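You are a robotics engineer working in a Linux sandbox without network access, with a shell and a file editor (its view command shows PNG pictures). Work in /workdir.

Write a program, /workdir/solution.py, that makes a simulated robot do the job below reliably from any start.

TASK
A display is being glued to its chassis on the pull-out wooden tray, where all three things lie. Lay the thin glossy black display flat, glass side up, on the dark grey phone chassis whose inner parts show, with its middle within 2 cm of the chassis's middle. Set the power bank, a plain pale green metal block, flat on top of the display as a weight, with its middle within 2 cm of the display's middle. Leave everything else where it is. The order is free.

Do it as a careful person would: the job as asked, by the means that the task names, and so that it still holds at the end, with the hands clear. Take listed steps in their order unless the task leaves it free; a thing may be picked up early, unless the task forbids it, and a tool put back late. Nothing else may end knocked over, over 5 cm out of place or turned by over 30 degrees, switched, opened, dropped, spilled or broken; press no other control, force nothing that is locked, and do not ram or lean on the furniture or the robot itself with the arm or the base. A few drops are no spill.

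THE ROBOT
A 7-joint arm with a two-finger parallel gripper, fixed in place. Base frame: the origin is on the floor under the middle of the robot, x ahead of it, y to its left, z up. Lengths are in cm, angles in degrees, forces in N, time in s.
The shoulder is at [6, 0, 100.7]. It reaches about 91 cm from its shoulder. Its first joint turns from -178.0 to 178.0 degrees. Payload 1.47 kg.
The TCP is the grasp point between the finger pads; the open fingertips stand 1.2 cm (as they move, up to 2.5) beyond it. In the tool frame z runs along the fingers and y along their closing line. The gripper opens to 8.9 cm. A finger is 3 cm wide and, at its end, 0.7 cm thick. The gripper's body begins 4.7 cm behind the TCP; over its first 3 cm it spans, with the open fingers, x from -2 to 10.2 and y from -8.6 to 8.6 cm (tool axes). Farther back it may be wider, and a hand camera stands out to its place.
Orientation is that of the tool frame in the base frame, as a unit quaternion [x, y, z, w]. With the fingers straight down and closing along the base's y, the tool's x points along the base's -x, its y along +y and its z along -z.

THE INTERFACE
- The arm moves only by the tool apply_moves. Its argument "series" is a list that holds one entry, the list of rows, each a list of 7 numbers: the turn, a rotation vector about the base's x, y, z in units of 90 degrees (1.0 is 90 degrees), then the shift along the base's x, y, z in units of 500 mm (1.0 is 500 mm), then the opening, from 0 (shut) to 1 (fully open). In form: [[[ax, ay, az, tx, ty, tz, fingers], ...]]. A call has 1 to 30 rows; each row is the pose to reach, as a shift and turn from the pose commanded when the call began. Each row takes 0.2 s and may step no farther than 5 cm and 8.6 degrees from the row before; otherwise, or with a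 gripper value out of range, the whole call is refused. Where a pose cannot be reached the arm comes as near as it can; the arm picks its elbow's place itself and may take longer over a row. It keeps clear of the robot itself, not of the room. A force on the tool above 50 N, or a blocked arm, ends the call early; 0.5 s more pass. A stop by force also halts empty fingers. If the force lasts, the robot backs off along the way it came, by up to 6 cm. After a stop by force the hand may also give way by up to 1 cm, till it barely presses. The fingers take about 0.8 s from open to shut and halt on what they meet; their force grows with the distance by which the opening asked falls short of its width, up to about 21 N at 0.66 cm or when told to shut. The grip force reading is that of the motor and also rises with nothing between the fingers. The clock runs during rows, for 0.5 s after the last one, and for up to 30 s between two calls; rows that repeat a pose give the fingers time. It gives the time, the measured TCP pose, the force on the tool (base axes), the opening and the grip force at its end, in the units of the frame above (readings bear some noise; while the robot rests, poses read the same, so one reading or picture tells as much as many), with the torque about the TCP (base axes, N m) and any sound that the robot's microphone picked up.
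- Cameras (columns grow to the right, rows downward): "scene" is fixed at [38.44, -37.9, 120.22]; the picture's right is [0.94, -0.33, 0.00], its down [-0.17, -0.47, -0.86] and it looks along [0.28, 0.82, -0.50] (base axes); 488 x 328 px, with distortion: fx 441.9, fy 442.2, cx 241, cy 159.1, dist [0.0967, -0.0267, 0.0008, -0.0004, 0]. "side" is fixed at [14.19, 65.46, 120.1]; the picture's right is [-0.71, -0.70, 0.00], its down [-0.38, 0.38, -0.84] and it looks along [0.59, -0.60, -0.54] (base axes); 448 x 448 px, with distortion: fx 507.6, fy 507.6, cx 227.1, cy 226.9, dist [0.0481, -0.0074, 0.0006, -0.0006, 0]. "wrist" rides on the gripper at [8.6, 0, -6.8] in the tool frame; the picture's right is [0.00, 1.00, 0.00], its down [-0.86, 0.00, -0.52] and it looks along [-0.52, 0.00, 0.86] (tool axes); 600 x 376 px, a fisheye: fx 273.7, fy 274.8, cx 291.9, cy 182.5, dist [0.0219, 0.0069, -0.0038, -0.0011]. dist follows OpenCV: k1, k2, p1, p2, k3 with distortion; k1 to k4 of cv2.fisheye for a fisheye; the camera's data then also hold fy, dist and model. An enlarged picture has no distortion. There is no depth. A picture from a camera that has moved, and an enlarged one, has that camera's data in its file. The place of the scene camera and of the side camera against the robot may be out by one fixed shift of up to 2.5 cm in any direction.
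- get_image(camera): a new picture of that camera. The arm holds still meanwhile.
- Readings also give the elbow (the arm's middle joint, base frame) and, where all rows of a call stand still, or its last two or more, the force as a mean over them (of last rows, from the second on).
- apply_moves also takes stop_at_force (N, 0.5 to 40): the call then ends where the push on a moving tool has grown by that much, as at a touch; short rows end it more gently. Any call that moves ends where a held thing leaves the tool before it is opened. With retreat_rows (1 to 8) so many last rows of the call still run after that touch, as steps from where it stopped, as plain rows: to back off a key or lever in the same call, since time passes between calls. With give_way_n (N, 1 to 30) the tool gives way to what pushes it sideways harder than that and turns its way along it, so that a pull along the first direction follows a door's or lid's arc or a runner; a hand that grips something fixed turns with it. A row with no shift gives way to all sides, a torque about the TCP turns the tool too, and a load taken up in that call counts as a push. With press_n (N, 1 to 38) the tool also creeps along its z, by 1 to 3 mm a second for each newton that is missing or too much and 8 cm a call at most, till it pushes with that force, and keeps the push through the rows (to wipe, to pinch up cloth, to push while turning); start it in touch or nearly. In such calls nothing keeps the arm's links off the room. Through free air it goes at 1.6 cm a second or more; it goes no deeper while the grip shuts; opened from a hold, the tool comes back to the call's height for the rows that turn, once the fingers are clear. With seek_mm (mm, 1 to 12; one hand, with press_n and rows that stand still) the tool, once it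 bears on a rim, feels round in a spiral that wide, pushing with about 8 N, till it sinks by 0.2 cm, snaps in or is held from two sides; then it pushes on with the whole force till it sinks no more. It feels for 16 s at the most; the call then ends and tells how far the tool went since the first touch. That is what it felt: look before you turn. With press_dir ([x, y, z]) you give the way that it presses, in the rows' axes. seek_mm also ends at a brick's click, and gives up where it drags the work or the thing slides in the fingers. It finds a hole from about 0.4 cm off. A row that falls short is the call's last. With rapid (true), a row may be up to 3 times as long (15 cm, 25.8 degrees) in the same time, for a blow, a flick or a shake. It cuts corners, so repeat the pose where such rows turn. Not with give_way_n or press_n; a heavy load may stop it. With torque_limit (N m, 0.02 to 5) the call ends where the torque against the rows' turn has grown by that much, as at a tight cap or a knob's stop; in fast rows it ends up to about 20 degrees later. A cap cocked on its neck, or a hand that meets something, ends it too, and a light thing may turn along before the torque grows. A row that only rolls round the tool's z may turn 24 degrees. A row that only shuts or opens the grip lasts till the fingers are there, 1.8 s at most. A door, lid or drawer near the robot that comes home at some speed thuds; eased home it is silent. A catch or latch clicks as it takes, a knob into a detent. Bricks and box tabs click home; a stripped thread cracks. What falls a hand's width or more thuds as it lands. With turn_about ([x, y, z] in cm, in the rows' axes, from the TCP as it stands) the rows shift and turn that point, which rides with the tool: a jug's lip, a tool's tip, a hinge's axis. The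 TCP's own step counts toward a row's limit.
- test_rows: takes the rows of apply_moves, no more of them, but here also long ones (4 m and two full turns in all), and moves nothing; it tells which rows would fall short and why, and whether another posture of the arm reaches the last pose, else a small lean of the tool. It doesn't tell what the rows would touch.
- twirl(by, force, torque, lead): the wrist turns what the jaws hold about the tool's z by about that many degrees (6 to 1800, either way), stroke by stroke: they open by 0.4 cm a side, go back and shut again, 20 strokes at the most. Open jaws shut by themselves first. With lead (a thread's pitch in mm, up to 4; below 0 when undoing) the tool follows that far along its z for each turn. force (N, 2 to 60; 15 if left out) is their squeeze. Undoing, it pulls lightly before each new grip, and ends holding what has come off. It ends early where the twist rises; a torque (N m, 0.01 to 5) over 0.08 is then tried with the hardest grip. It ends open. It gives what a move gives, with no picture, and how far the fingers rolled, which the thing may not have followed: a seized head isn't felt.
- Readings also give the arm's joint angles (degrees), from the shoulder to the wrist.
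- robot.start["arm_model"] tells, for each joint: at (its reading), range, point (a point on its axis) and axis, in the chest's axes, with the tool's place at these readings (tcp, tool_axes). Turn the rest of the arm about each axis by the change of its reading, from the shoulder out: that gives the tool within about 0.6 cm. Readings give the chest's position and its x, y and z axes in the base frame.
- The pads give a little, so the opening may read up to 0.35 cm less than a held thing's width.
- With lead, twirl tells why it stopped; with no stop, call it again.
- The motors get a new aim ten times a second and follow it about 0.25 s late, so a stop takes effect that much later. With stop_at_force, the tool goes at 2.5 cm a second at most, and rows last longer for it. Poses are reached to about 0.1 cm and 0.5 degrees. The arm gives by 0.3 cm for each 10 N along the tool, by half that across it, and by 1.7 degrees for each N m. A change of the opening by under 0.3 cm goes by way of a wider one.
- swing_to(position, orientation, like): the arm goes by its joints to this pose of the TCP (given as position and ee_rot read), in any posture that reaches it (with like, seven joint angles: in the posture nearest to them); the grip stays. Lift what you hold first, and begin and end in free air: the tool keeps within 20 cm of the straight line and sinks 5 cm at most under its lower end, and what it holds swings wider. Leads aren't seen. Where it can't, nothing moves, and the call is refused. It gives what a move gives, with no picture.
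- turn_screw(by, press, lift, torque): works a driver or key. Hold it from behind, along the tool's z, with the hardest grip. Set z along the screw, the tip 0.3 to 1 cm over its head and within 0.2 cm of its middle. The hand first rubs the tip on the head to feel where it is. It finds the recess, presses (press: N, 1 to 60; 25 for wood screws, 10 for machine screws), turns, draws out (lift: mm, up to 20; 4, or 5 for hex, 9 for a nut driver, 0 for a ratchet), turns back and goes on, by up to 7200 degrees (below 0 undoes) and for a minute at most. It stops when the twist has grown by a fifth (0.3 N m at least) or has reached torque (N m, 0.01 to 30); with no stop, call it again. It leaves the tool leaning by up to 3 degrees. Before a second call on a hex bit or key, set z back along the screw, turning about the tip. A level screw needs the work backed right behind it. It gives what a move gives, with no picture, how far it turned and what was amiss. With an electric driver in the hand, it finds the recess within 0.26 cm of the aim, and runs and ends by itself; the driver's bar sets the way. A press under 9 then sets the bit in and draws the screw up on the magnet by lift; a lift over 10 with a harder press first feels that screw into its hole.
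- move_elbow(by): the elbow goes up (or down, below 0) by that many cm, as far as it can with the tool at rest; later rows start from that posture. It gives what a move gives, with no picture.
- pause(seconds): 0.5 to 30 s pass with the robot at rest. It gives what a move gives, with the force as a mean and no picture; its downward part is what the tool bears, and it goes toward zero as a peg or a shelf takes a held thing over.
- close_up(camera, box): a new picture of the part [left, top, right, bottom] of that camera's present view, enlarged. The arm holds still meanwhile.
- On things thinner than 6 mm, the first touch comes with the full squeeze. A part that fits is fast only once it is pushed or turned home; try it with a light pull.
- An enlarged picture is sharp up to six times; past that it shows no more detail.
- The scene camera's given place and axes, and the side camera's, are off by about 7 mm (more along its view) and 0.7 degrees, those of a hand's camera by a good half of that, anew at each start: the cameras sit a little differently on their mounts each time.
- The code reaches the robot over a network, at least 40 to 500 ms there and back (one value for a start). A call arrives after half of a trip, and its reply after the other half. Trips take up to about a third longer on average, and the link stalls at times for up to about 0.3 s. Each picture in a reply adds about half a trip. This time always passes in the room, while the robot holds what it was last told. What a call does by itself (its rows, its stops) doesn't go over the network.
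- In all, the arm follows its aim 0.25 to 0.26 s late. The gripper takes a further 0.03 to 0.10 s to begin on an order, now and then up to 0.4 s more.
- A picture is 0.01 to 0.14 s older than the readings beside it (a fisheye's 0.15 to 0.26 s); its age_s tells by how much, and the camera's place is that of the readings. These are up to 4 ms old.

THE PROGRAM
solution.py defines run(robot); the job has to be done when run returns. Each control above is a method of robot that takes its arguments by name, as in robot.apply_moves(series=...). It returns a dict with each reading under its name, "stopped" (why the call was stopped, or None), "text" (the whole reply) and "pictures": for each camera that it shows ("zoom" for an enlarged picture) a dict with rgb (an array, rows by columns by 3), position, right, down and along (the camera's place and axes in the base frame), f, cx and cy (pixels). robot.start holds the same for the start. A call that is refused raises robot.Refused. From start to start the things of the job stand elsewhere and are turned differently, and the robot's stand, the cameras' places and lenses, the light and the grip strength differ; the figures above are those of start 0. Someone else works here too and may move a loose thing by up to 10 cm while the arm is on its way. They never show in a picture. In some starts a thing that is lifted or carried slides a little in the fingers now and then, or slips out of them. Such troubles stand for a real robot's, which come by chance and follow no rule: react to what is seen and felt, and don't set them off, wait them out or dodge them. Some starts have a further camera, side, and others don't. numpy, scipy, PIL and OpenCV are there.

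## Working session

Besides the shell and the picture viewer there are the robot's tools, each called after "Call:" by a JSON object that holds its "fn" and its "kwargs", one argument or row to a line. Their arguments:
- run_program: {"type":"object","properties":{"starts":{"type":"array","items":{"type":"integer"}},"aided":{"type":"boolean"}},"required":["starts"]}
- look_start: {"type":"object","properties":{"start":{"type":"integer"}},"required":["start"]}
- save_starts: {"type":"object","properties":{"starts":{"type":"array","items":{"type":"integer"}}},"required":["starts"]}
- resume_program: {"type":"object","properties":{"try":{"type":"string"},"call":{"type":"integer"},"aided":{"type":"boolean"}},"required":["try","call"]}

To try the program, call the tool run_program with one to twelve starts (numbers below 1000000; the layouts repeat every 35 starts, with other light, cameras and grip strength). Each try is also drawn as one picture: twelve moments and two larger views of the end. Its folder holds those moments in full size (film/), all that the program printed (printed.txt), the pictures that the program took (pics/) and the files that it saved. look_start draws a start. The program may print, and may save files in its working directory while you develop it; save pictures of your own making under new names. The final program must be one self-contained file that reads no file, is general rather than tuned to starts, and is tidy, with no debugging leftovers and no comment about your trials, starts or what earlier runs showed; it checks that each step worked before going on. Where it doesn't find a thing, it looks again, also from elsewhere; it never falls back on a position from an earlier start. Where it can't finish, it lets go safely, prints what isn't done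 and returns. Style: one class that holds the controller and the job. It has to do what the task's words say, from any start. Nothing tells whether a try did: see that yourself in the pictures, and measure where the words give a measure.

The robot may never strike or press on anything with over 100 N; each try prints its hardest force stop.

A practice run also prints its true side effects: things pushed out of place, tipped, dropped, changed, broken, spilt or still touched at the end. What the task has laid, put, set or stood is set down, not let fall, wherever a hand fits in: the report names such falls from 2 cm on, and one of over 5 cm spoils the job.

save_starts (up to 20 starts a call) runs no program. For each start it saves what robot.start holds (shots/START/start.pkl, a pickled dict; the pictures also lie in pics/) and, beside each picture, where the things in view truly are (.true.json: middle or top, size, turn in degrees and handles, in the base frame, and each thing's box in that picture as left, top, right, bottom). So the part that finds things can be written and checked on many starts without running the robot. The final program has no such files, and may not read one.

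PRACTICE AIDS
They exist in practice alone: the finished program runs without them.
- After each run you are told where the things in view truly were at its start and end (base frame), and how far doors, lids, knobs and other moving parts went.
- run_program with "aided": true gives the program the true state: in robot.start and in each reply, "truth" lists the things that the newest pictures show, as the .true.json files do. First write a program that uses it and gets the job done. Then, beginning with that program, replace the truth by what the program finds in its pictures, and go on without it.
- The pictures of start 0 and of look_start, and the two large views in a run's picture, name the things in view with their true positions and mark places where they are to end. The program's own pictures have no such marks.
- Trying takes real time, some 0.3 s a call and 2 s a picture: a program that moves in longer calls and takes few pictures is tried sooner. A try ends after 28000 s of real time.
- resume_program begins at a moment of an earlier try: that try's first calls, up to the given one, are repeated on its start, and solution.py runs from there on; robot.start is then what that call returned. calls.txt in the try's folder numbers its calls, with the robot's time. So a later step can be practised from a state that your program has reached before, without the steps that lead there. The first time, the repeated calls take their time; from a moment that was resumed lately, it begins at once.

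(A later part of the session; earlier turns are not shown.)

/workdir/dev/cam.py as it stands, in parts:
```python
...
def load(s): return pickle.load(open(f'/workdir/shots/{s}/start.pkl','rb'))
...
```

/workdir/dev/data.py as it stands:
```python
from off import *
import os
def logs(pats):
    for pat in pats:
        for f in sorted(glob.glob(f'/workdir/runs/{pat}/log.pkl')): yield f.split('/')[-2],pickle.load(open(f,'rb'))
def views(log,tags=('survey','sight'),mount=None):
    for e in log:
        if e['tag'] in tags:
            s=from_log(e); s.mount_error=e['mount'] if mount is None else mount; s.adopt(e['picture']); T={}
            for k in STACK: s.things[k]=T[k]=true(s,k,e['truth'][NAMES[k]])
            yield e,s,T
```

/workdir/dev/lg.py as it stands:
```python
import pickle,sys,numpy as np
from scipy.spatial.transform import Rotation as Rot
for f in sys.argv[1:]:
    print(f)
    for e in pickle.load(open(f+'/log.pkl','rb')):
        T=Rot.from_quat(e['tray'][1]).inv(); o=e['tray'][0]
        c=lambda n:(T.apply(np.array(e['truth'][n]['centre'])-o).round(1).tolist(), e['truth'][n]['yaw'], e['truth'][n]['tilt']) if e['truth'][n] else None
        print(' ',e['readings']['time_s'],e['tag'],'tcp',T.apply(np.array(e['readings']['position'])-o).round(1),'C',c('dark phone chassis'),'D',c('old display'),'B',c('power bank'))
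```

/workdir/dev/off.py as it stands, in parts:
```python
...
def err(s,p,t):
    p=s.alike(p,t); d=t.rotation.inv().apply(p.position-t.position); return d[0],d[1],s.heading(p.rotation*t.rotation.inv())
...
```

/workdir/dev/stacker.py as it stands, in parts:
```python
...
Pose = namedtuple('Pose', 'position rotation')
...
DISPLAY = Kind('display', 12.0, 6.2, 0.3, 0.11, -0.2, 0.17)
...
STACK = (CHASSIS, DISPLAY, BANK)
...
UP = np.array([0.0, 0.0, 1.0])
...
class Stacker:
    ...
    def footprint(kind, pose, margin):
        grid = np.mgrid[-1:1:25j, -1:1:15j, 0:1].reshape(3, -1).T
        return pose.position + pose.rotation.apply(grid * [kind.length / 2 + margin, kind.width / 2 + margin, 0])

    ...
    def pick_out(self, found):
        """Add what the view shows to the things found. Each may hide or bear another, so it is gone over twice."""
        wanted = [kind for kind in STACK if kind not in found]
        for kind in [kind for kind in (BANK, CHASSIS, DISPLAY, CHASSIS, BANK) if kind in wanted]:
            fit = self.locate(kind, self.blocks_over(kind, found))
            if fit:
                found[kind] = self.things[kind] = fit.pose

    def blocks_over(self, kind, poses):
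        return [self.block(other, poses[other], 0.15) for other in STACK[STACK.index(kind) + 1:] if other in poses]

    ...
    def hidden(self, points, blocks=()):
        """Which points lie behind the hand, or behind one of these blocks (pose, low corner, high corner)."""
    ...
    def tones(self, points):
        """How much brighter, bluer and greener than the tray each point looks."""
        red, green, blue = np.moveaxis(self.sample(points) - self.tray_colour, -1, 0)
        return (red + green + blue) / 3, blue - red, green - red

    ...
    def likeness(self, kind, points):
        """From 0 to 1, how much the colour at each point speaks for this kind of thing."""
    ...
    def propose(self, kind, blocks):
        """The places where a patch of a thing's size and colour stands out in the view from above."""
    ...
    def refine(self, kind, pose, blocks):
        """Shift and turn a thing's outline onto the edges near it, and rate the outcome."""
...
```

Call:
{"fn": "run_program", "kwargs": {
  "starts": [36,41,42,44,46,49,52,53,38,35],
  "aided": true
}}

```text
start 36: the program ran to its end; ended at 190 s after 96 calls; force stops 0; side effects: none; picture: runs/012_start36/film.png
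truly, at the start (base frame, cm): old display middle [42.6, 43.7, 67.1], turned -45.0 degrees; dark phone chassis middle [46.7, 31.1, 67.3], turned 45.0 degrees; power bank middle [63.7, 14.4, 67.5], turned -45.0 degrees; stickered sliding door middle [68.6, 32.4, 88.0], slid to 0.0 (shut 27.0, open 0.0); camera module middle [71.5, 27.1, 67.6], turned -15.0 degrees; metal bracket middle [56.0, 32.9, 67.1], turned -100.0 degrees; packing tape roll middle [79.7, 22.4, 69.2], turned -55.0 degrees; clear box lid middle [73.1, 29.1, 70.6], turned -76.0 degrees; display backing plate middle [63.0, 32.6, 67.0], turned -15.0 degrees; clear parts box middle [73.1, 29.1, 68.7], turned -76.0 degrees; rubber band middle [52.6, 35.4, 67.1]
truly, at the end (base frame, cm): old display middle [46.4, 31.2, 67.8], turned 45.0 degrees; dark phone chassis middle [46.7, 31.1, 67.3], turned 45.0 degrees; power bank middle [46.3, 31.2, 68.5], turned 45.0 degrees; stickered sliding door middle [68.6, 32.4, 88.0], slid to 0.0 (shut 27.0, open 0.0); inner sliding door middle [69.3, 33.8, 88.0], slid to 0.0 (shut 36.0, open 0.0); rubber band middle [52.6, 35.4, 67.1]; metal bracket middle [56.0, 32.9, 67.1], turned -100.0 degrees; small parts bag middle [57.4, 37.6, 67.3]; flex connector middle [55.1, 52.1, 78.1], turned 34.0 degrees; display backing plate middle [63.0, 32.6, 67.0], turned -15.0 degrees; new display middle [56.3, 44.1, 67.1], turned -52.0 degrees; pull-out tray middle [59.6, 39.4, 66.3], slid to 19.99 (shut 0.0, open 20.0); yellow cleaning cloth middle [58.7, 46.1, 67.9]; red opening pick middle [56.7, 57.3, 78.0], turned -8.0 degrees; clear box lid middle [73.1, 29.1, 70.6], turned -76.0 degrees; camera module middle [71.5, 27.1, 67.6], turned -15.0 degrees
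truly, parts that move: stickered sliding door slides from 270 (shut) to 0 (open) mm: 0 at the start, 0 to 0 on the way, 0 at the end; pull-out tray slides from 0 (shut) to 200 (open) mm: 200 at the start, 199.9 to 200 on the way, 199.9 at the end; inner sliding door slides from 360 (shut) to 0 (open) mm: 0 at the start, 0 to 0 on the way, 0 at the end; switch board rocker turns from -9 (shut) to 9 (open) degrees: -9 at the start, -9 to -9 on the way, -9 at the end
42s grasp disp [11.3, 12.8, 0.0] 0 [0.0, 0.0, 0.2, 0.0] lvl 0.06 op 6.18
78s grasp powe [5.4, -22.9, 0.0] 0 [0.0, 0.0, 0.3, 0.0] lvl 0.05 op 6.18
Trouble: the power bank slipped out of the fingers.
103s grasp powe [5.4, -22.8, 0.0] 0 [0.5, 0.0, 0.3, 8.0] lvl 0.06 op 6.18
Trouble: the power bank slipped out of the fingers.
127s grasp powe [5.3, -22.7, 0.0] 1 [-1.5, 0.0, 0.3, 0.0] lvl 0.06 op 6.17
Trouble: the power bank slipped out of the fingers.
134s drag power bank
170s grasp powe [7.9, -22.6, 0.0] 1 [0.0, 0.0, 0.3, 0.0] lvl 0.05 op 6.19
186s    set power bank 0.29
Done: the display lies on the chassis, with the power bank on top.
190s RESULT d-c [-0.3  0.1  0.5] b-d [-0.1  0.   0.7] tilt [0, 0] level 66.97 cpu 34

start 41: the program ran to its end; ended at 194 s after 78 calls; force stops 0; side effects: none; picture: runs/012_start41/film.png
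truly, at the start (base frame, cm): old display middle [43.1, 53.5, 67.1], turned -45.0 degrees; dark phone chassis middle [53.7, 31.1, 67.3], turned 45.0 degrees; power bank middle [78.6, 11.6, 67.5], turned -45.0 degrees; stickered sliding door middle [75.6, 32.4, 88.0], slid to 0.0 (shut 27.0, open 0.0)
truly, at the end (base frame, cm): old display middle [53.8, 31.1, 67.8], turned 45.0 degrees; dark phone chassis middle [54.0, 31.3, 67.3], turned 45.0 degrees; power bank middle [54.0, 31.1, 68.5], turned 45.0 degrees; stickered sliding door middle [75.6, 32.4, 88.0], slid to 0.0 (shut 27.0, open 0.0); inner sliding door middle [76.4, 33.9, 88.0], slid to 0.0 (shut 36.0, open 0.0); rubber band middle [59.6, 35.4, 67.1]; metal bracket middle [63.1, 32.9, 67.1], turned -100.0 degrees; small parts bag middle [64.3, 37.5, 67.3]; flex connector middle [62.2, 52.1, 78.1], turned 35.0 degrees; display backing plate middle [70.1, 32.6, 67.0], turned -15.0 degrees; new display middle [63.3, 44.1, 67.1], turned -52.0 degrees; pull-out tray middle [66.6, 39.4, 66.3], slid to 20.0 (shut 0.0, open 20.0); yellow cleaning cloth middle [65.8, 46.1, 67.9]; red opening pick middle [63.7, 57.3, 78.0], turned -8.0 degrees; camera module middle [77.4, 29.9, 67.6], turned -45.0 degrees; clear box lid middle [80.1, 29.1, 70.6], turned -76.0 degrees
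truly, parts that move: stickered sliding door slides from 270 (shut) to 0 (open) mm: 0 at the start, 0 to 0 on the way, 0 at the end; inner sliding door slides from 360 (shut) to 0 (open) mm: 0 at the start, 0 to 0 on the way, 0 at the end; pull-out tray slides from 0 (shut) to 200 (open) mm: 200 at the start, 200 to 200 on the way, 200 at the end; switch board rocker turns from -9 (shut) to 9 (open) degrees: -9 at the start, -9 to -9 on the way, -9 at the end; grey wicket flap turns from 0 (shut) to 88 (open) degrees: 0 at the start, 0 to 0 on the way, 0 at the end
53s grasp disp [13.4, 24.2, 0.0] 0 [0.0, 0.0, 0.2, 0.0] lvl 0.05 op 6.2
64s    stop [5.7 4.3 4. ] stopped in row 7: the held thing left the tool; the commande 5.3
Trouble: the display slipped out of the fingers.
96s grasp disp [6.1, 5.3, 0.7] 88 [0.0, 0.0, 0.2, 0.0] lvl 0.01 op 6.2
135s grasp powe [9.0, -30.5, 0.0] 0 [0.0, 0.0, 0.3, 16.0] lvl 0.87 op 6.21
139s    stop [  9.4 -26.4   5.2] stopped in row 6: the held thing left the tool; the commande 5.27
Trouble: the power bank slipped out of the fingers.
169s grasp powe [8.8, -27.5, 0.0] -3 [0.0, 0.0, 0.3, 12.0] lvl 0.05 op 6.2
189s    set power bank 0.6
Done: the display lies on the chassis, with the power bank on top.
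193s RESULT d-c [-0.2 -0.2  0.5] b-d [0.2 0.  0.7] tilt [0, 0] level 66.98 cpu 26

start 42: the program ran to its end; ended at 128 s after 57 calls; force stops 0; side effects: none; picture: runs/012_start42/film.png
truly, at the start (base frame, cm): old display middle [44.9, 44.6, 67.1], turned -45.0 degrees; dark phone chassis middle [50.6, 32.2, 67.3], turned -134.0 degrees; power bank middle [70.4, 17.0, 67.5], turned -45.0 degrees
truly, at the end (base frame, cm): old display middle [51.3, 32.6, 67.8], turned 45.0 degrees; dark phone chassis middle [50.6, 32.2, 67.3], turned -134.0 degrees; power bank middle [51.5, 32.7, 68.5], turned 45.0 degrees; flex connector middle [62.2, 52.1, 78.1], turned 34.0 degrees; rubber band middle [59.7, 35.4, 67.1]; scrap antenna bezel middle [57.4, 61.3, 78.7], turned -162.0 degrees; new display middle [63.3, 44.1, 67.1], turned -52.0 degrees; red opening pick middle [63.8, 57.3, 78.0], turned -8.0 degrees; metal bracket middle [63.1, 32.9, 67.1], turned -100.0 degrees; small parts bag middle [64.5, 37.6, 67.3]; yellow cleaning cloth middle [65.8, 46.1, 67.9]; speaker module middle [62.8, 61.5, 78.7], turned 2.0 degrees; phone case middle [60.3, 63.5, 78.2], turned -55.0 degrees; pull-out tray middle [66.7, 39.4, 66.3], slid to 20.0 (shut 0.0, open 20.0); flip cover middle [54.7, 61.9, 67.6], turned -52.0 degrees; stickered sliding door middle [75.6, 32.4, 88.0], slid to 0.0 (shut 27.0, open 0.0)
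truly, parts that move: stickered sliding door slides from 270 (shut) to 0 (open) mm: 0 at the start, 0 to 0 on the way, 0 at the end; inner sliding door slides from 360 (shut) to 0 (open) mm: 0 at the start, 0 to 0 on the way, 0 at the end; pull-out tray slides from 0 (shut) to 200 (open) mm: 200 at the start, 200 to 200 on the way, 200 at the end; switch board rocker turns from -9 (shut) to 9 (open) degrees: -9 at the start, -9 to -9 on the way, -9 at the end
58s grasp disp [7.8, 24.8, 0.0] 0 [0.0, 0.0, 0.2, 0.0] lvl 0.01 op 6.18
100s grasp powe [7.1, -20.5, 0.0] 0 [0.0, 0.0, 0.3, 0.0] lvl 0.06 op 6.21
127s survey 2 chas(0.1,-0.0,-1) disp(-0.7,0.1,0) powe(-0.0,-0.1,0)
Done: the display lies on the chassis, with the power bank on top.
127s RESULT d-c [0.7 0.4 0.5] b-d [0.2 0.1 0.7] tilt [0, 0] level 66.98 cpu 22

start 44: the program ran to its end; ended at 360 s after 172 calls; force stops 0; side effects: none; picture: runs/012_start44/film.png
truly, at the start (base frame, cm): old display middle [53.2, 48.7, 67.1], turned -45.0 degrees; dark phone chassis middle [53.7, 31.1, 67.3], turned 45.0 degrees; power bank middle [76.8, 11.9, 67.5], turned -45.0 degrees; rubber band middle [59.6, 35.4, 67.1]; metal bracket middle [63.1, 32.9, 67.1], turned -100.0 degrees; flex connector middle [62.2, 52.1, 78.1], turned 35.0 degrees
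truly, at the end (base frame, cm): old display middle [53.8, 31.4, 67.8], turned 46.0 degrees; dark phone chassis middle [53.9, 31.3, 67.3], turned 45.0 degrees; power bank middle [53.8, 31.5, 68.5], turned 46.0 degrees; stickered sliding door middle [75.6, 32.4, 88.0], slid to 0.0 (shut 27.0, open 0.0); inner sliding door middle [76.4, 33.9, 88.0], slid to 0.0 (shut 36.0, open 0.0); rubber band middle [59.7, 35.5, 67.1]; metal bracket middle [63.1, 32.9, 67.1], turned -100.0 degrees; small parts bag middle [64.2, 37.5, 67.3]; flex connector middle [62.2, 52.1, 78.1], turned 35.0 degrees; display backing plate middle [70.1, 32.7, 67.0], turned -15.0 degrees; new display middle [63.3, 44.1, 67.1], turned -52.0 degrees; pull-out tray middle [66.7, 39.4, 66.3], slid to 19.97 (shut 0.0, open 20.0); yellow cleaning cloth middle [65.8, 46.1, 67.9]; red opening pick middle [63.7, 57.3, 78.0], turned -8.0 degrees; clear box lid middle [80.1, 29.1, 70.6], turned -76.0 degrees; camera module middle [78.6, 27.1, 67.6], turned -15.0 degrees
truly, parts that move: stickered sliding door slides from 270 (shut) to 0 (open) mm: 0 at the start, 0 to 0 on the way, 0 at the end; inner sliding door slides from 360 (shut) to 0 (open) mm: 0 at the start, 0 to 0 on the way, 0 at the end; pull-out tray slides from 0 (shut) to 200 (open) mm: 200 at the start, 199.7 to 200 on the way, 199.7 at the end; switch board rocker turns from -9 (shut) to 9 (open) degrees: -9 at the start, -9 to -9 on the way, -9 at the end; grey wicket flap turns from 0 (shut) to 88 (open) degrees: 0 at the start, 0 to 0 on the way, 0 at the end
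42s grasp disp [17.4, 13.7, 0.0] 0 [-3.9, 0.0, 0.2, 0.0] lvl 0.03 op 6.23
Trouble: the display slipped out of the fingers.
67s grasp disp [17.2, 13.9, 0.0] 0 [-5.4, 0.0, 0.2, 0.0] lvl 0.04 op 6.19
74s    stop [8.6 6.4 4.1] stopped in row 28: the held thing left the tool; the command 5.24
Trouble: the display slipped out of the fingers.
111s grasp disp [9.2, 20.9, 0.0] 94 [0.0, 0.0, 0.2, 0.0] lvl 0.04 op 6.19
116s    stop [5.3 2.3 4.1] stopped in row 18: the held thing left the tool; the command 5.27
Trouble: the display slipped out of the fingers.
143s grasp disp [5.5, 3.4, 0.7] 90 [0.0, 0.0, 0.2, 0.0] lvl 0.02 op 6.21
Trouble: the display slipped out of the fingers.
170s grasp powe [7.4, -29.0, 0.0] 0 [0.0, 0.0, 0.3, 12.0] lvl 0.03 op 6.22
Trouble: the power bank slipped out of the fingers.
196s grasp powe [7.3, -28.9, 0.0] 1 [-2.9, 0.0, 0.3, 0.0] lvl 0.06 op 6.19
212s    set power bank 0.88
234s grasp powe [5.1, 1.6, 0.7] 91 [0.0, 0.0, 0.3, 0.0] lvl -0.03 op 6.23
245s    set power bank 0.64
264s grasp disp [4.3, 12.8, 0.4] 91 [0.0, -0.2, -0.1, 0.0] lvl 0.32 op 7.04
Trouble: a finger found no room beside the display.
286s grasp disp [4.2, 12.7, 0.4] 91 [-1.6, -0.2, -0.2, 0.0] lvl 0.19 op 7.09
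Trouble: a finger found no room beside the display.
312s grasp disp [4.2, 12.7, 0.4] 91 [-3.1, -0.2, 0.2, 0.0] lvl 0.08 op 6.19
345s grasp powe [5.4, -14.1, 0.0] 90 [0.0, 0.0, 0.3, 0.0] lvl 0.05 op 6.2
Done: the display lies on the chassis, with the power bank on top.
360s RESULT d-c [-0.1  0.1  0.5] b-d [0.  0.1 0.7] tilt [0, 0] level 66.97 cpu 65

start 46: the program ran to its end; ended at 110 s after 55 calls; force stops 0; side effects: none; picture: runs/012_start46/film.png
truly, at the start (base frame, cm): old display middle [46.1, 33.4, 67.1], turned -45.0 degrees; dark phone chassis middle [53.7, 24.1, 67.3], turned 45.0 degrees; power bank middle [76.4, 5.3, 67.5], turned -45.0 degrees; flex connector middle [62.2, 45.0, 78.1], turned 35.0 degrees; rubber band middle [59.6, 28.4, 67.1]; stickered sliding door middle [75.6, 25.4, 88.0], slid to 0.0 (shut 27.0, open 0.0); metal bracket middle [63.1, 25.8, 67.1], turned -100.0 degrees; small parts bag middle [64.5, 30.6, 67.3]; new display middle [63.3, 37.0, 67.1], turned -52.0 degrees; scrap antenna bezel middle [57.3, 54.3, 78.7], turned -162.0 degrees; red opening pick middle [63.7, 50.3, 78.0], turned -8.0 degrees; pull-out tray middle [66.6, 32.4, 66.3], slid to 20.0 (shut 0.0, open 20.0); yellow cleaning cloth middle [65.8, 39.1, 67.9]; display backing plate middle [70.1, 25.6, 67.0], turned -15.0 degrees; speaker module middle [62.8, 54.4, 78.7], turned 2.0 degrees; phone case middle [60.2, 56.4, 78.2], turned -55.0 degrees
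truly, at the end (base frame, cm): old display middle [54.0, 24.1, 67.8], turned 46.0 degrees; dark phone chassis middle [53.7, 24.1, 67.3], turned 45.0 degrees; power bank middle [54.0, 23.8, 68.5], turned 46.0 degrees; stickered sliding door middle [75.6, 25.4, 88.0], slid to 0.0 (shut 27.0, open 0.0); inner sliding door middle [76.4, 26.8, 88.0], slid to 0.0 (shut 36.0, open 0.0); rubber band middle [59.6, 28.4, 67.1]; metal bracket middle [63.1, 25.9, 67.1], turned -100.0 degrees; small parts bag middle [64.5, 30.6, 67.3]; flex connector middle [62.2, 45.0, 78.1], turned 35.0 degrees; display backing plate middle [70.1, 25.6, 67.0], turned -15.0 degrees; pull-out tray middle [66.6, 32.4, 66.3], slid to 19.99 (shut 0.0, open 20.0); new display middle [63.3, 37.0, 67.1], turned -52.0 degrees; yellow cleaning cloth middle [65.8, 39.1, 67.9]; red opening pick middle [63.7, 50.3, 78.0], turned -8.0 degrees; clear box lid middle [80.1, 22.1, 70.6], turned -76.0 degrees; scrap antenna bezel middle [57.3, 54.3, 78.7], turned -162.0 degrees
truly, parts that move: stickered sliding door slides from 270 (shut) to 0 (open) mm: 0 at the start, 0 to 0 on the way, 0 at the end; pull-out tray slides from 0 (shut) to 200 (open) mm: 200 at the start, 199.9 to 200 on the way, 199.9 at the end; inner sliding door slides from 360 (shut) to 0 (open) mm: 0 at the start, 0 to 0 on the way, 0 at the end; switch board rocker turns from -9 (shut) to 9 (open) degrees: -9 at the start, -9 to -9 on the way, -9 at the end; grey wicket flap turns from 0 (shut) to 88 (open) degrees: 0 at the start, 0 to 0 on the way, 0 at the end
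52s grasp disp [7.9, 19.2, 0.0] 0 [0.0, 0.0, 0.2, 0.0] lvl 0.03 op 6.2
89s grasp powe [7.6, -27.7, 0.0] 0 [0.0, 0.0, 0.3, 8.0] lvl 0.07 op 6.16
Done: the display lies on the chassis, with the power bank on top.
110s RESULT d-c [0.3 0.  0.5] b-d [ 0.  -0.3  0.7] tilt [0, 0] level 66.97 cpu 20

start 49: the program ran to its end; ended at 119 s after 58 calls; force stops 0; side effects: none; picture: runs/012_start49/film.png
truly, at the start (base frame, cm): old display middle [52.4, 46.7, 67.1], turned -45.0 degrees; dark phone chassis middle [50.2, 27.6, 67.3], turned 45.0 degrees; power bank middle [74.2, 9.0, 67.5], turned -45.0 degrees; stickered sliding door middle [72.1, 28.9, 88.0], slid to 0.0 (shut 27.0, open 0.0); inner sliding door middle [72.9, 30.3, 88.0], slid to 0.0 (shut 36.0, open 0.0); metal bracket middle [59.5, 29.4, 67.1], turned -100.0 degrees; rubber band middle [56.1, 31.9, 67.1]; display backing plate middle [66.6, 29.1, 67.0], turned -15.0 degrees; camera module middle [75.0, 23.5, 67.6], turned -15.0 degrees; clear box lid middle [76.6, 25.6, 70.6], turned -76.0 degrees; small parts bag middle [61.0, 34.2, 67.3]; camera module middle [73.8, 26.3, 67.6], turned -45.0 degrees; clear parts box middle [76.6, 25.6, 68.7], turned -76.0 degrees; pull-out tray middle [63.1, 35.9, 66.3], slid to 20.0 (shut 0.0, open 20.0); packing tape roll middle [83.2, 18.9, 69.2], turned -55.0 degrees; new display middle [59.8, 40.6, 67.1], turned -52.0 degrees
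truly, at the end (base frame, cm): old display middle [50.1, 27.6, 67.8], turned 45.0 degrees; dark phone chassis middle [50.2, 27.6, 67.3], turned 45.0 degrees; power bank middle [50.0, 27.8, 68.5], turned 45.0 degrees; stickered sliding door middle [72.1, 28.9, 88.0], slid to 0.0 (shut 27.0, open 0.0); inner sliding door middle [72.9, 30.3, 88.0], slid to 0.0 (shut 36.0, open 0.0); rubber band middle [56.1, 31.9, 67.1]; metal bracket middle [59.5, 29.4, 67.1], turned -100.0 degrees; flex connector middle [58.6, 48.6, 78.1], turned 35.0 degrees; small parts bag middle [60.9, 34.1, 67.3]; display backing plate middle [66.6, 29.1, 67.0], turned -15.0 degrees; new display middle [59.8, 40.6, 67.1], turned -52.0 degrees; pull-out tray middle [63.1, 35.9, 66.3], slid to 20.0 (shut 0.0, open 20.0); yellow cleaning cloth middle [62.3, 42.6, 67.9]; red opening pick middle [60.2, 53.8, 78.0], turned -8.0 degrees; camera module middle [73.8, 26.3, 67.6], turned -45.0 degrees; clear box lid middle [76.6, 25.6, 70.6], turned -76.0 degrees
truly, parts that move: stickered sliding door slides from 270 (shut) to 0 (open) mm: 0 at the start, 0 to 0 on the way, 0 at the end; inner sliding door slides from 360 (shut) to 0 (open) mm: 0 at the start, 0 to 0 on the way, 0 at the end; pull-out tray slides from 0 (shut) to 200 (open) mm: 200 at the start, 200 to 200 on the way, 200 at the end; switch board rocker turns from -9 (shut) to 9 (open) degrees: -9 at the start, -9 to -9 on the way, -9 at the end; grey wicket flap turns from 0 (shut) to 88 (open) degrees: 0 at the start, 0 to 0 on the way, 0 at the end
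24s drag display
40s    short [67.3, 30.8, -17.8, 120.8, 33.4, 11.2, 156.3] time_s: 39.5
position: [45.57, 41.79, 76.95]
ee_rot: [-0.379, 0.909, 0.067, 0.163]
wrist_force: [-1.2, -0.5, 0.0]
moment: [-0.02, -0.01, -0.01]
opening: 2.98
finger_force: 0.0
joint angles: [67.3, 30.8, -17.8, 120.8, 33.4, 11.2, 156.3]
elbow: [14.62, 16.97, 123.21]
joints allow a turn about the tool
Trouble: the arm fell short of its aim.
60s grasp disp [18.3, 13.6, 0.0] 0 [-4.7, 0.0, 0.2, 0.0] lvl 0.04 op 6.19
98s grasp powe [8.9, -29.7, 0.0] 0 [0.0, 0.0, 0.3, 0.0] lvl 0.04 op 6.21
Done: the display lies on the chassis, with the power bank on top.
119s RESULT d-c [-0.1  0.   0.5] b-d [-0.1  0.2  0.7] tilt [0, 0] level 67.01 cpu 19

start 52: the program ran to its end; ended at 108 s after 50 calls; force stops 0; side effects: none; picture: runs/012_start52/film.png
truly, at the start (base frame, cm): old display middle [41.7, 41.5, 67.1], turned -45.0 degrees; dark phone chassis middle [50.2, 27.6, 67.3], turned 45.0 degrees; power bank middle [67.6, 12.8, 67.5], turned -45.0 degrees; switch board rocker middle [36.0, 68.4, 71.5], turned to -9.0 degrees (shut -9.0, open 9.0); keypad phone middle [38.0, 73.4, 78.7], turned -41.0 degrees; purple charger middle [36.6, 67.7, 66.5], turned 111.0 degrees; silver phone chassis middle [45.5, 70.1, 80.2], turned -44.0 degrees; cracked phone middle [45.6, 69.8, 78.7], turned -45.0 degrees; teal phone chassis middle [46.3, 70.0, 79.5], turned -47.0 degrees; scrap antenna bezel middle [53.8, 57.8, 78.7], turned -162.0 degrees; loose display middle [48.0, 68.6, 78.1], turned -44.0 degrees
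truly, at the end (base frame, cm): old display middle [50.3, 27.7, 67.8], turned 46.0 degrees; dark phone chassis middle [50.2, 27.6, 67.3], turned 45.0 degrees; power bank middle [50.3, 27.4, 68.5], turned 46.0 degrees; stickered sliding door middle [72.1, 28.9, 88.0], slid to 0.0 (shut 27.0, open 0.0); inner sliding door middle [72.9, 30.3, 88.0], slid to 0.0 (shut 36.0, open 0.0); rubber band middle [56.1, 31.9, 67.1]; metal bracket middle [59.5, 29.4, 67.1], turned -100.0 degrees; flex connector middle [58.6, 48.6, 78.1], turned 35.0 degrees; small parts bag middle [61.0, 34.1, 67.3]; display backing plate middle [66.6, 29.1, 67.0], turned -15.0 degrees; new display middle [59.8, 40.6, 67.1], turned -52.0 degrees; pull-out tray middle [63.1, 35.9, 66.3], slid to 20.0 (shut 0.0, open 20.0); yellow cleaning cloth middle [62.3, 42.6, 67.9]; red opening pick middle [60.2, 53.8, 78.0], turned -8.0 degrees; camera module middle [73.8, 26.3, 67.6], turned -45.0 degrees; clear box lid middle [76.6, 25.6, 70.6], turned -76.0 degrees
truly, parts that move: switch board rocker turns from -9 (shut) to 9 (open) degrees: -9 at the start, -9 to -9 on the way, -9 at the end; stickered sliding door slides from 270 (shut) to 0 (open) mm: 0 at the start, 0 to 0 on the way, 0 at the end; inner sliding door slides from 360 (shut) to 0 (open) mm: 0 at the start, 0 to 0 on the way, 0 at the end; pull-out tray slides from 0 (shut) to 200 (open) mm: 200 at the start, 200 to 200 on the way, 200 at the end
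45s grasp disp [8.8, 16.4, 0.0] 0 [0.0, 0.0, 0.2, 0.0] lvl 0.03 op 6.2
86s grasp powe [6.8, -22.2, 0.0] 0 [0.0, 0.0, 0.3, 0.0] lvl 0.04 op 6.21
Done: the display lies on the chassis, with the power bank on top.
108s RESULT d-c [0.1 0.1 0.5] b-d [ 0.  -0.3  0.7] tilt [0, 0] level 66.98 cpu 18

start 53: the program ran to its end; ended at 175 s after 83 calls; force stops 0; side effects: none; picture: runs/012_start53/film.png
truly, at the start (base frame, cm): old display middle [49.9, 46.7, 67.1], turned -45.0 degrees; dark phone chassis middle [53.7, 31.1, 67.3], turned 45.0 degrees; power bank middle [73.0, 18.1, 67.5], turned -45.0 degrees; switch board rocker middle [39.5, 71.9, 71.5], turned to -9.0 degrees (shut -9.0, open 9.0); purple charger middle [40.2, 71.3, 66.5], turned 111.0 degrees
truly, at the end (base frame, cm): old display middle [53.9, 30.8, 67.8], turned 45.0 degrees; dark phone chassis middle [54.1, 31.4, 67.3], turned 45.0 degrees; power bank middle [54.0, 30.8, 68.5], turned 45.0 degrees; stickered sliding door middle [75.6, 32.4, 88.0], slid to 0.0 (shut 27.0, open 0.0); inner sliding door middle [76.4, 33.9, 88.0], slid to 0.0 (shut 36.0, open 0.0); rubber band middle [59.6, 35.4, 67.1]; metal bracket middle [63.1, 32.9, 67.1], turned -100.0 degrees; small parts bag middle [64.4, 37.6, 67.3]; flex connector middle [62.2, 52.1, 78.1], turned 35.0 degrees; display backing plate middle [70.1, 32.7, 67.0], turned -15.0 degrees; pull-out tray middle [66.6, 39.4, 66.3], slid to 19.99 (shut 0.0, open 20.0); new display middle [63.3, 44.1, 67.1], turned -52.0 degrees; yellow cleaning cloth middle [65.8, 46.1, 67.9]; red opening pick middle [63.7, 57.3, 78.0], turned -8.0 degrees; camera module middle [77.4, 29.9, 67.6], turned -45.0 degrees; clear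 box lid middle [80.1, 29.1, 70.6], turned -76.0 degrees
truly, parts that move: switch board rocker turns from -9 (shut) to 9 (open) degrees: -9 at the start, -9 to -9 on the way, -9 at the end; stickered sliding door slides from 270 (shut) to 0 (open) mm: 0 at the start, 0 to 0 on the way, 0 at the end; inner sliding door slides from 360 (shut) to 0 (open) mm: 0 at the start, 0 to 0 on the way, 0 at the end; pull-out tray slides from 0 (shut) to 200 (open) mm: 200 at the start, 199.9 to 200 on the way, 199.9 at the end
44s grasp disp [13.4, 15.2, 0.0] 0 [0.0, 0.0, 0.2, 0.0] lvl 0.02 op 6.2
54s    stop [5.6 3.  4.1] stopped in row 3: the held thing left the tool; the commande 5.28
Trouble: the display slipped out of the fingers.
82s grasp disp [5.8, 5.0, 0.7] 90 [0.0, 0.0, 0.2, 0.0] lvl 0.02 op 6.2
124s grasp powe [9.6, -28.5, 0.0] 0 [0.0, 0.0, 0.3, 16.0] lvl 0.06 op 6.19
128s    stop [  8.6 -19.    4.3] stopped in row 9: the held thing left the tool; the commande 5.25
Trouble: the power bank slipped out of the fingers.
153s grasp powe [8.6, -25.3, 0.0] 0 [0.0, 0.0, 0.3, 8.0] lvl 0.06 op 6.2
171s    set power bank 0.57
Done: the display lies on the chassis, with the power bank on top.
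174s RESULT d-c [-0.2 -0.6  0.5] b-d [0.1 0.  0.7] tilt [0, 0] level 66.99 cpu 28

start 38: the program ran to its end; ended at 120 s after 55 calls; force stops 0; side effects: none; picture: runs/012_start38/film.png
truly, at the start (base frame, cm): old display middle [44.7, 48.0, 67.1], turned -45.0 degrees; dark phone chassis middle [53.7, 31.1, 67.3], turned 45.0 degrees; power bank middle [72.1, 17.1, 67.5], turned -45.0 degrees; switch board rocker middle [39.5, 71.9, 71.5], turned to -9.0 degrees (shut -9.0, open 9.0); keypad phone middle [41.6, 76.9, 78.7], turned -41.0 degrees; purple charger middle [40.2, 71.3, 66.5], turned 111.0 degrees; scrap antenna bezel middle [57.3, 61.3, 78.7], turned -162.0 degrees; silver phone chassis middle [49.0, 73.7, 80.2], turned -44.0 degrees; cracked phone middle [49.2, 73.3, 78.7], turned -45.0 degrees
truly, at the end (base frame, cm): old display middle [53.7, 31.1, 67.8], turned 45.0 degrees; dark phone chassis middle [53.7, 31.1, 67.3], turned 45.0 degrees; power bank middle [53.6, 31.2, 68.5], turned 45.0 degrees; stickered sliding door middle [75.6, 32.4, 88.0], slid to 0.0 (shut 27.0, open 0.0); inner sliding door middle [76.4, 33.9, 88.0], slid to 0.0 (shut 36.0, open 0.0); rubber band middle [59.6, 35.4, 67.1]; metal bracket middle [63.1, 32.9, 67.1], turned -100.0 degrees; small parts bag middle [64.5, 37.7, 67.3]; flex connector middle [62.2, 52.1, 78.1], turned 35.0 degrees; display backing plate middle [70.1, 32.6, 67.0], turned -15.0 degrees; new display middle [63.3, 44.1, 67.1], turned -52.0 degrees; pull-out tray middle [66.6, 39.4, 66.3], slid to 20.0 (shut 0.0, open 20.0); yellow cleaning cloth middle [65.8, 46.1, 67.9]; red opening pick middle [63.7, 57.3, 78.0], turned -8.0 degrees; camera module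 middle [77.3, 29.9, 67.6], turned -45.0 degrees; clear box lid middle [80.1, 29.1, 70.6], turned -76.0 degrees
truly, parts that move: switch board rocker turns from -9 (shut) to 9 (open) degrees: -9 at the start, -9 to -9 on the way, -9 at the end; stickered sliding door slides from 270 (shut) to 0 (open) mm: 0 at the start, 0 to 0 on the way, 0 at the end; inner sliding door slides from 360 (shut) to 0 (open) mm: 0 at the start, 0 to 0 on the way, 0 at the end; pull-out tray slides from 0 (shut) to 200 (open) mm: 200 at the start, 200 to 200 on the way, 200 at the end
56s grasp disp [6.9, 24.7, 0.0] -5 [0.0, 0.0, 0.2, 0.0] lvl 0.04 op 6.2
98s grasp powe [8.3, -21.8, 0.0] 0 [0.0, 0.0, 0.3, 0.0] lvl 0.02 op 6.18
Done: the display lies on the chassis, with the power bank on top.
120s RESULT d-c [0.  0.  0.5] b-d [-0.1  0.1  0.7] tilt [0, 0] level 67.0 cpu 21

start 35: the program ran to its end; ended at 136 s after 66 calls; force stops 0; side effects: none; picture: runs/012_start35/film.png
truly, at the start (base frame, cm): old display middle [59.1, 46.1, 67.1], turned -45.0 degrees; dark phone chassis middle [54.8, 29.9, 67.3], turned 48.0 degrees; power bank middle [81.0, 7.0, 67.5], turned -45.0 degrees
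truly, at the end (base frame, cm): old display middle [54.6, 29.9, 67.8], turned 48.0 degrees; dark phone chassis middle [54.8, 29.9, 67.3], turned 48.0 degrees; power bank middle [55.7, 30.8, 68.5], turned 48.0 degrees; stickered sliding door middle [79.2, 28.9, 88.0], slid to 0.0 (shut 27.0, open 0.0); inner sliding door middle [79.9, 30.3, 88.0], slid to 0.0 (shut 36.0, open 0.0); rubber band middle [63.2, 31.9, 67.1]; metal bracket middle [66.6, 29.4, 67.1], turned -100.0 degrees; small parts bag middle [67.8, 34.0, 67.3]; flex connector middle [65.7, 48.6, 78.1], turned 35.0 degrees; display backing plate middle [73.6, 29.2, 67.0], turned -15.0 degrees; pull-out tray middle [70.2, 35.9, 66.3], slid to 20.0 (shut 0.0, open 20.0); new display middle [66.9, 40.6, 67.1], turned -52.0 degrees; yellow cleaning cloth middle [69.3, 42.6, 67.9]; camera module middle [80.9, 26.3, 67.6], turned -45.0 degrees; clear box lid middle [83.6, 25.6, 70.6], turned -76.0 degrees; red opening pick middle [67.3, 53.8, 78.0], turned -8.0 degrees
truly, parts that move: stickered sliding door slides from 270 (shut) to 0 (open) mm: 0 at the start, 0 to 0 on the way, 0 at the end; inner sliding door slides from 360 (shut) to 0 (open) mm: 0 at the start, 0 to 0 on the way, 0 at the end; pull-out tray slides from 0 (shut) to 200 (open) mm: 200 at the start, 200 to 200 on the way, 200 at the end; switch board rocker turns from -9 (shut) to 9 (open) degrees: -9 at the start, -9 to -9 on the way, -9 at the end; grey wicket flap turns from 0 (shut) to 88 (open) degrees: 0 at the start, 0 to 0 on the way, 0 at the end
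43s grasp disp [19.4, 13.9, 0.0] 0 [-5.4, 0.0, 0.2, 12.0] lvl 0.04 op 6.2
91s grasp powe [10.2, -22.6, 0.0] -1 [0.0, 0.0, 0.3, 16.0] lvl 0.01 op 6.19
95s    stop [ 8.2 -9.3  4.2] stopped in row 12: the held thing left the tool; the command 5.3
Trouble: the power bank slipped out of the fingers.
119s grasp powe [8.3, -15.1, 0.0] -2 [0.0, 0.0, 0.3, 0.0] lvl 0.03 op 6.23
Trouble: the power bank slipped out of the fingers.
Done: the display lies on the chassis, with the power bank on top.
136s RESULT d-c [-0.2  0.   0.5] b-d [1.1 0.9 0.7] tilt [0, 0] level 66.98 cpu 22
```

```bash
cd /workdir/dev && python lg.py ../runs/012_start44 | sed -n '24,40p' | cut -c1-150; python lg.py ../runs/012_start49 | sed -n '6,9p'| cut -c1-150; grep -A25 short ../runs/012_start49/printed.txt | head -14 | tail -4; sed -n 12,22p ../runs/012_start49/calls.txt; python lg.py ../runs/012_start42 | tail -3 | cut -c1-150; python t_view.py v.png 012_start42:122 012_start44:255 012_start35:135
```

```text
  177.8 survey tcp [ 2.5  0.1 25. ] C ([5.2, 0.8, 0.3], 45.0, 0) D ([4.9, 1.3, 0.8], 46.0, 0) B ([7.3, -29.0, 0.5], -44.0, 0)
  183.9 sight tcp [  5.7 -28.6  11.2] C ([5.2, 0.8, 0.3], 45.0, 0) D ([4.9, 1.3, 0.8], 46.0, 0) B ([7.3, -29.0, 0.5], -44.0, 0)
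  188.4 sight tcp [  4.5 -29.1   4.9] C ([5.2, 0.8, 0.3], 45.0, 0) D ([4.9, 1.3, 0.8], 46.0, 0) B ([7.3, -29.0, 0.5], -44.0, 0)
  206.7 chassis_stays tcp [ 5.1 -1.5  4.1] C ([5.2, 0.8, 0.3], 45.0, 0) D ([4.4, 12.6, 0.6], 47.0, 4) B ([5.1, 1.4, 2.0], 47.0, 7)
  215.0 survey tcp [ 2.5 -0.  25. ] C ([5.2, 0.8, 0.3], 45.0, 0) D ([4.3, 12.7, 0.6], 47.0, 4) B ([5.1, 1.5, 1.2], 46.0, 0)
  222.0 sight tcp [ 5.2  1.6 11.9] C ([5.2, 0.8, 0.3], 45.0, 0) D ([4.3, 12.7, 0.6], 47.0, 4) B ([5.1, 1.5, 1.2], 46.0, 0)
  226.6 sight tcp [5.  1.7 5.3] C ([5.2, 0.8, 0.3], 45.0, 0) D ([4.3, 12.7, 0.6], 47.0, 4) B ([5.1, 1.5, 1.2], 46.0, 0)
  248.0 survey tcp [ 2.5  0.  25.1] C ([5.2, 0.8, 0.3], 45.0, 0) D ([4.3, 12.7, 0.6], 47.0, 4) B ([5.5, -14.2, 0.5], 45.0, 0)
  254.7 sight tcp [ 4.5 13.5 11. ] C ([5.2, 0.8, 0.3], 45.0, 0) D ([4.3, 12.7, 0.6], 47.0, 4) B ([5.5, -14.2, 0.5], 45.0, 0)
  259.7 sight tcp [ 4.4 13.1  4.6] C ([5.2, 0.8, 0.3], 45.0, 0) D ([4.3, 12.7, 0.6], 47.0, 4) B ([5.5, -14.2, 0.5], 45.0, 0)
  269.7 survey tcp [ 2.5 -0.  25. ] C ([5.2, 0.8, 0.3], 45.0, 0) D ([4.3, 12.7, 0.6], 47.0, 4) B ([5.5, -14.2, 0.5], 45.0, 0)
  276.2 sight tcp [ 4.6 12.1 11.1] C ([5.2, 0.8, 0.3], 45.0, 0) D ([4.3, 12.7, 0.6], 47.0, 4) B ([5.5, -14.2, 0.5], 45.0, 0)
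  281.1 sight tcp [ 4.4 11.5  4.7] C ([5.2, 0.8, 0.3], 45.0, 0) D ([4.3, 12.7, 0.6], 47.0, 4) B ([5.5, -14.2, 0.5], 45.0, 0)
  291.4 survey tcp [ 2.4  0.1 24.9] C ([5.2, 0.8, 0.3], 45.0, 0) D ([4.3, 12.7, 0.6], 47.0, 4) B ([5.5, -14.2, 0.5], 45.0, 0)
  298.2 sight tcp [ 4.5 14.3 11. ] C ([5.2, 0.8, 0.3], 45.0, 0) D ([4.3, 12.7, 0.6], 47.0, 4) B ([5.5, -14.2, 0.5], 45.0, 0)
  303.5 sight tcp [ 4.6 10.   5.2] C ([5.2, 0.8, 0.3], 45.0, 0) D ([4.3, 12.7, 0.6], 47.0, 4) B ([5.5, -14.2, 0.5], 45.0, 0)
  315.8 chassis_stays tcp [ 5.3 -2.3  3.9] C ([5.2, 0.8, 0.3], 45.0, 0) D ([5.3, 0.9, 2.0], 46.0, 0) B ([5.5, -14.2, 0.5], 45.0, 0)
  21.2 view_tray tcp [ 2.4 -0.1 25. ] C ([5.4, 0.8, 0.3], 45.0, 0) D ([20.5, 12.7, 0.1], -45.0, 0) B ([9.0, -29.3, 0.5], -45.0, 0)
  24.1 survey tcp [ 2.5  0.  24.9] C ([5.2, 0.3, 0.3], 45.0, 0) D ([20.3, 12.2, 0.1], -45.0, 0) B ([8.9, -29.8, 0.5], -45.0, 0)
  42.9 survey tcp [ 2.5 -0.2 25. ] C ([5.2, 0.3, 0.3], 45.0, 0) D ([18.2, 13.5, 0.1], -45.0, 0) B ([8.9, -29.8, 0.5], -45.0, 0)
  47.9 sight tcp [13.7 13.6 10.8] C ([5.2, 0.3, 0.3], 45.0, 0) D ([18.2, 13.5, 0.1], -45.0, 0) B ([8.9, -29.8, 0.5], -45.0, 0)
Trouble: the arm fell short of its aim.
60s grasp disp [18.3, 13.6, 0.0] 0 [-4.7, 0.0, 0.2, 0.0] lvl 0.04 op 6.19
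98s grasp powe [8.9, -29.7, 0.0] 0 [0.0, 0.0, 0.3, 0.0] lvl 0.04 op 6.21
Done: the display lies on the chassis, with the power bank on top.
12 21.3 s get_image
13 24.1 s apply_moves
14 24.2 s get_image
15 28.8 s apply_moves
16 31.5 s apply_moves
17 34.3 s apply_moves
18 37.9 s apply_moves
19 39.5 s apply_moves
20 40.5 s apply_moves
21 42.9 s apply_moves
22 42.9 s get_image
  110.8 chassis_stays tcp [4.2 3.8 3.9] C ([3.6, 4.2, 0.3], -134.0, 0) D ([4.4, 4.0, 0.8], 45.0, 0) B ([4.3, 3.8, 2.3], 46.0, 0)
  122.4 survey tcp [ 2.8  0.1 25.1] C ([3.6, 4.2, 0.3], -134.0, 0) D ([4.4, 4.0, 0.8], 45.0, 0) B ([4.6, 3.9, 1.5], 45.0, 0)
  127.3 survey tcp [ 4.  14.3 19.8] C ([3.6, 4.2, 0.3], -134.0, 0) D ([4.4, 4.0, 0.8], 45.0, 0) B ([4.6, 3.9, 1.5], 45.0, 0)
012_start42:122 survey 122.4
   power bank (np.float64(1.11), np.float64(1.0), array([-0.  , -0.06,  0.32]))
   chassis (np.float64(1.01), np.float64(0.8), array([ 0.11, -0.03, -0.37]))
   display None
   chassis (np.float64(1.01), np.float64(0.8), array([ 0.11, -0.03, -0.64]))
   power bank (np.float64(1.11), np.float64(1.0), array([-0.  , -0.06,  0.32]))
012_start44:255 sight 254.7
   power bank None
   chassis None
   display (np.float64(1.06), np.float64(1.0), array([ 0.14,  0.05, -0.34]))
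   chassis (np.float64(0.74), np.float64(0.19), array([ 0.09, -0.1 ,  0.69]))
   power bank None
012_start35:135 survey 136.1
   power bank (np.float64(0.89), np.float64(1.0), array([ 0.  , -0.  , -0.37]))
   chassis (np.float64(1.0), np.float64(0.8), array([0.  , 0.06, 0.06]))
   display (np.float64(0.99), np.float64(0.75), array([-0.05, -0.18,  0.23]))
   chassis (np.float64(0.98), np.float64(0.78), array([0.  , 0.06, 0.06]))
   power bank (np.float64(1.09), np.float64(1.0), array([-0.03, -0.  ,  0.02]))
```

View /workdir/dev/v.png

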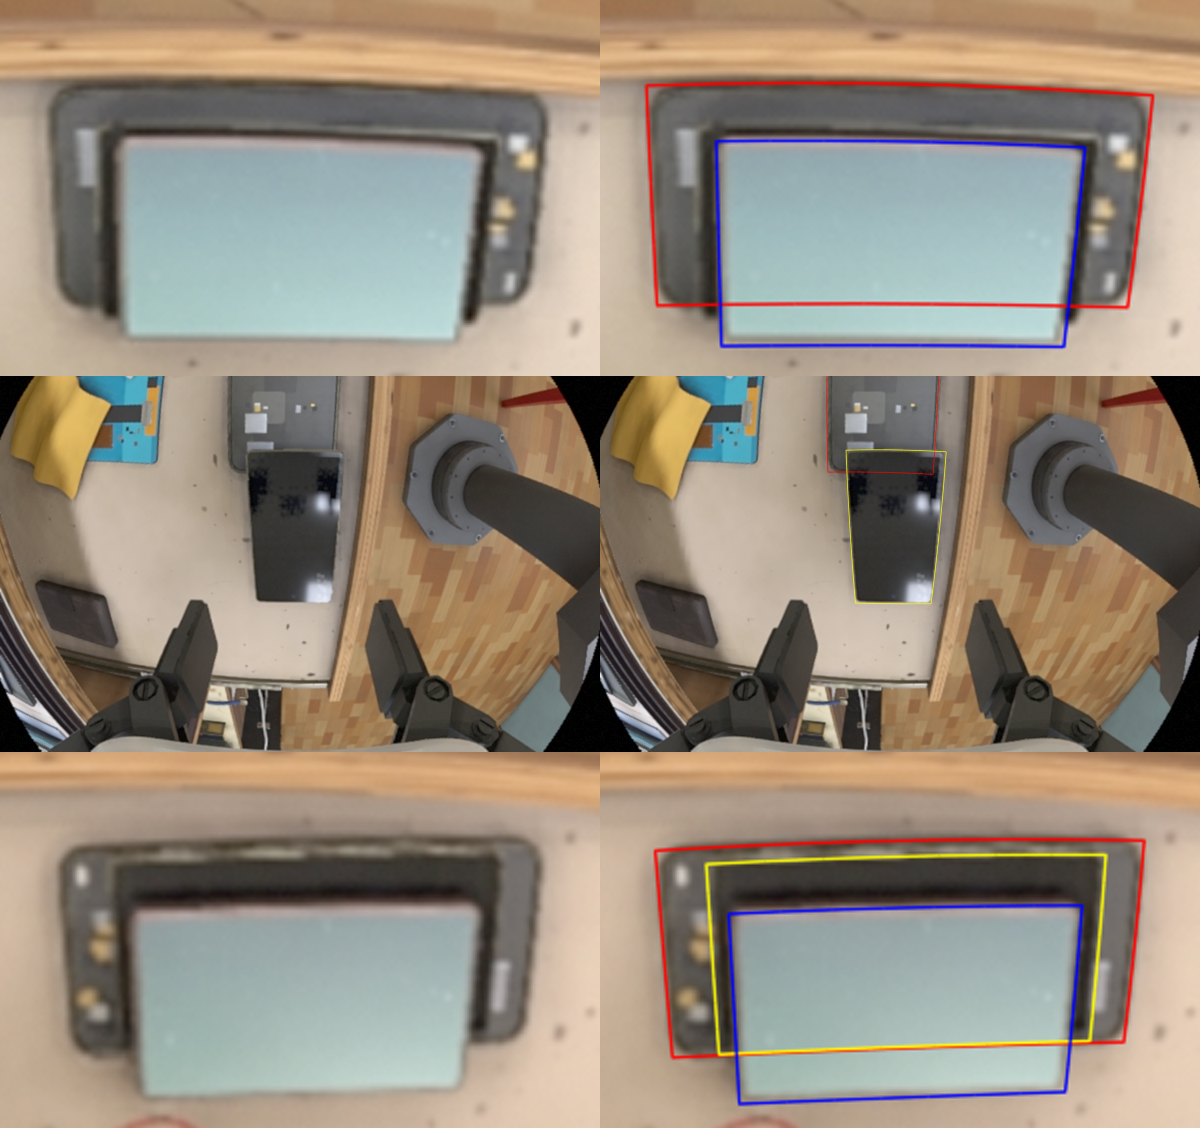

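```bash
cd /workdir/dev && cat > t_dbg.py <<'E'
from data import *
for a in sys.argv[1:]:
    r,t=a.split(':'); log=pickle.load(open(f'/workdir/runs/{r}/log.pkl','rb'))
    e=min(log,key=lambda e:abs(e['readings']['time_s']-float(t)))
    _,s,T=next(views([e],tags=(e['tag'],)))
    s.things={k:Pose(e['things'][k.name][0],Rotation.from_quat(e['things'][k.name][1])) for k in STACK if k.name in e['things']}
    exp=s.things[DISPLAY]; found={}; s.pick_out(found); b=s.blocks_over(DISPLAY,found); print(a,'exp',np.round(err(s,exp,T[DISPLAY]),2))
    for g in [exp]+s.propose(DISPLAY,b):
        f=s.refine(DISPLAY,g,b)
        if f.score>0.3 or g is exp:
            face=s.footprint(DISPLAY,f.pose,-0.4)+UP*.3; br=s.tones(face)[0]; sh=np.isfinite(br)&~s.hidden(face,b)
            print('  ',round(f.score,2),round(f.visible,2),np.round(err(s,f.pose,T[DISPLAY]),2),'shown',sh.sum(),'dark',(br[sh]<-1).sum(),'alike',s.likeness(DISPLAY,face)[sh].sum().round(1))
E
python t_dbg.py 012_start42:122 012_start42:127 011_start7:221 011_start17:140
```

```text
012_start42:122 exp [-0.04 -0.02  0.32]
   0.61 0.75 [-0.01  1.05  0.32] shown 87 dark 19 alike 84.2
   0.38 0.89 [ 28.01 -21.59 -43.14] shown 371 dark 160 alike 328.3
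   0.35 0.55 [-1.06  0.92  0.56] shown 89 dark 13 alike 87.3
   0.57 0.75 [-0.03  1.01  0.56] shown 64 dark 12 alike 63.4
   0.49 0.91 [-35.97 -18.95  10.1 ] shown 369 dark 135 alike 317.8
   0.47 0.42 [-22.71 -19.56  88.61] shown 1 dark 0 alike 0.4
   0.39 0.86 [-34.93 -18.97  78.94] shown 360 dark 143 alike 293.4
   0.45 0.51 [ 14.86 -19.73  89.59] shown 1 dark 0 alike 0.0
012_start42:127 exp [-0.04 -0.02  0.32]
   0.62 0.52 [-0.19  1.11  1.05] shown 69 dark 60 alike 69.0
   0.57 0.56 [ 1.47  1.07 -0.41] shown 102 dark 54 alike 93.0
   0.54 0.54 [-1.46  1.12 -0.41] shown 90 dark 60 alike 74.3
   0.6 0.5 [-0.17  0.24 -0.41] shown 15 dark 15 alike 15.0
   0.3 0.6 [ 2.88  2.25 88.96] shown 179 dark 60 alike 108.0
   0.45 0.15 [ -6.1  -18.11  87.3 ] shown 2 dark 0 alike 1.0
011_start7:221 exp [-0.12  0.13  0.18]
   0.76 0.75 [-0.12  0.93  0.18] shown 39 dark 17 alike 39.0
   0.57 0.52 [-1.36  0.8   0.52] shown 81 dark 28 alike 79.5
   0.41 0.98 [-34.06 -20.27  59.04] shown 375 dark 178 alike 346.2
   0.48 1.0 [ 27.95 -20.57 -85.58] shown 375 dark 248 alike 332.0
   0.6 0.54 [ 16.24 -21.26  -6.46] shown 100 dark 97 alike 99.6
   0.76 0.75 [-0.13  0.93  0.18] shown 39 dark 17 alike 39.0
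   0.45 0.98 [-35.49 -21.38  63.99] shown 375 dark 220 alike 346.0
   0.46 0.55 [-2.06  0.76  0.81] shown 95 dark 22 alike 78.5
011_start17:140 exp [ 0.08 -0.05 -1.84]
   0.66 0.75 [ 0.17  0.74 -0.82] shown 39 dark 35 alike 39.0
   0.35 1.0 [-31.4  -17.37  52.67] shown 375 dark 204 alike 354.0
   0.53 0.61 [-1.42  2.29 -1.5 ] shown 166 dark 68 alike 125.7
   0.48 1.0 [ 30.02 -20.85  89.89] shown 375 dark 304 alike 352.0
   0.5 0.48 [ 20.47 -21.15 -10.11] shown 140 dark 71 alike 138.3
   0.47 0.99 [-33.34 -18.11  25.56] shown 374 dark 231 alike 354.7
   0.55 0.52 [-0.8   0.78 -0.91] shown 67 dark 50 alike 65.1
   0.34 0.72 [ 26.64 -21.14   2.23] shown 339 dark 246 alike 328.3
```

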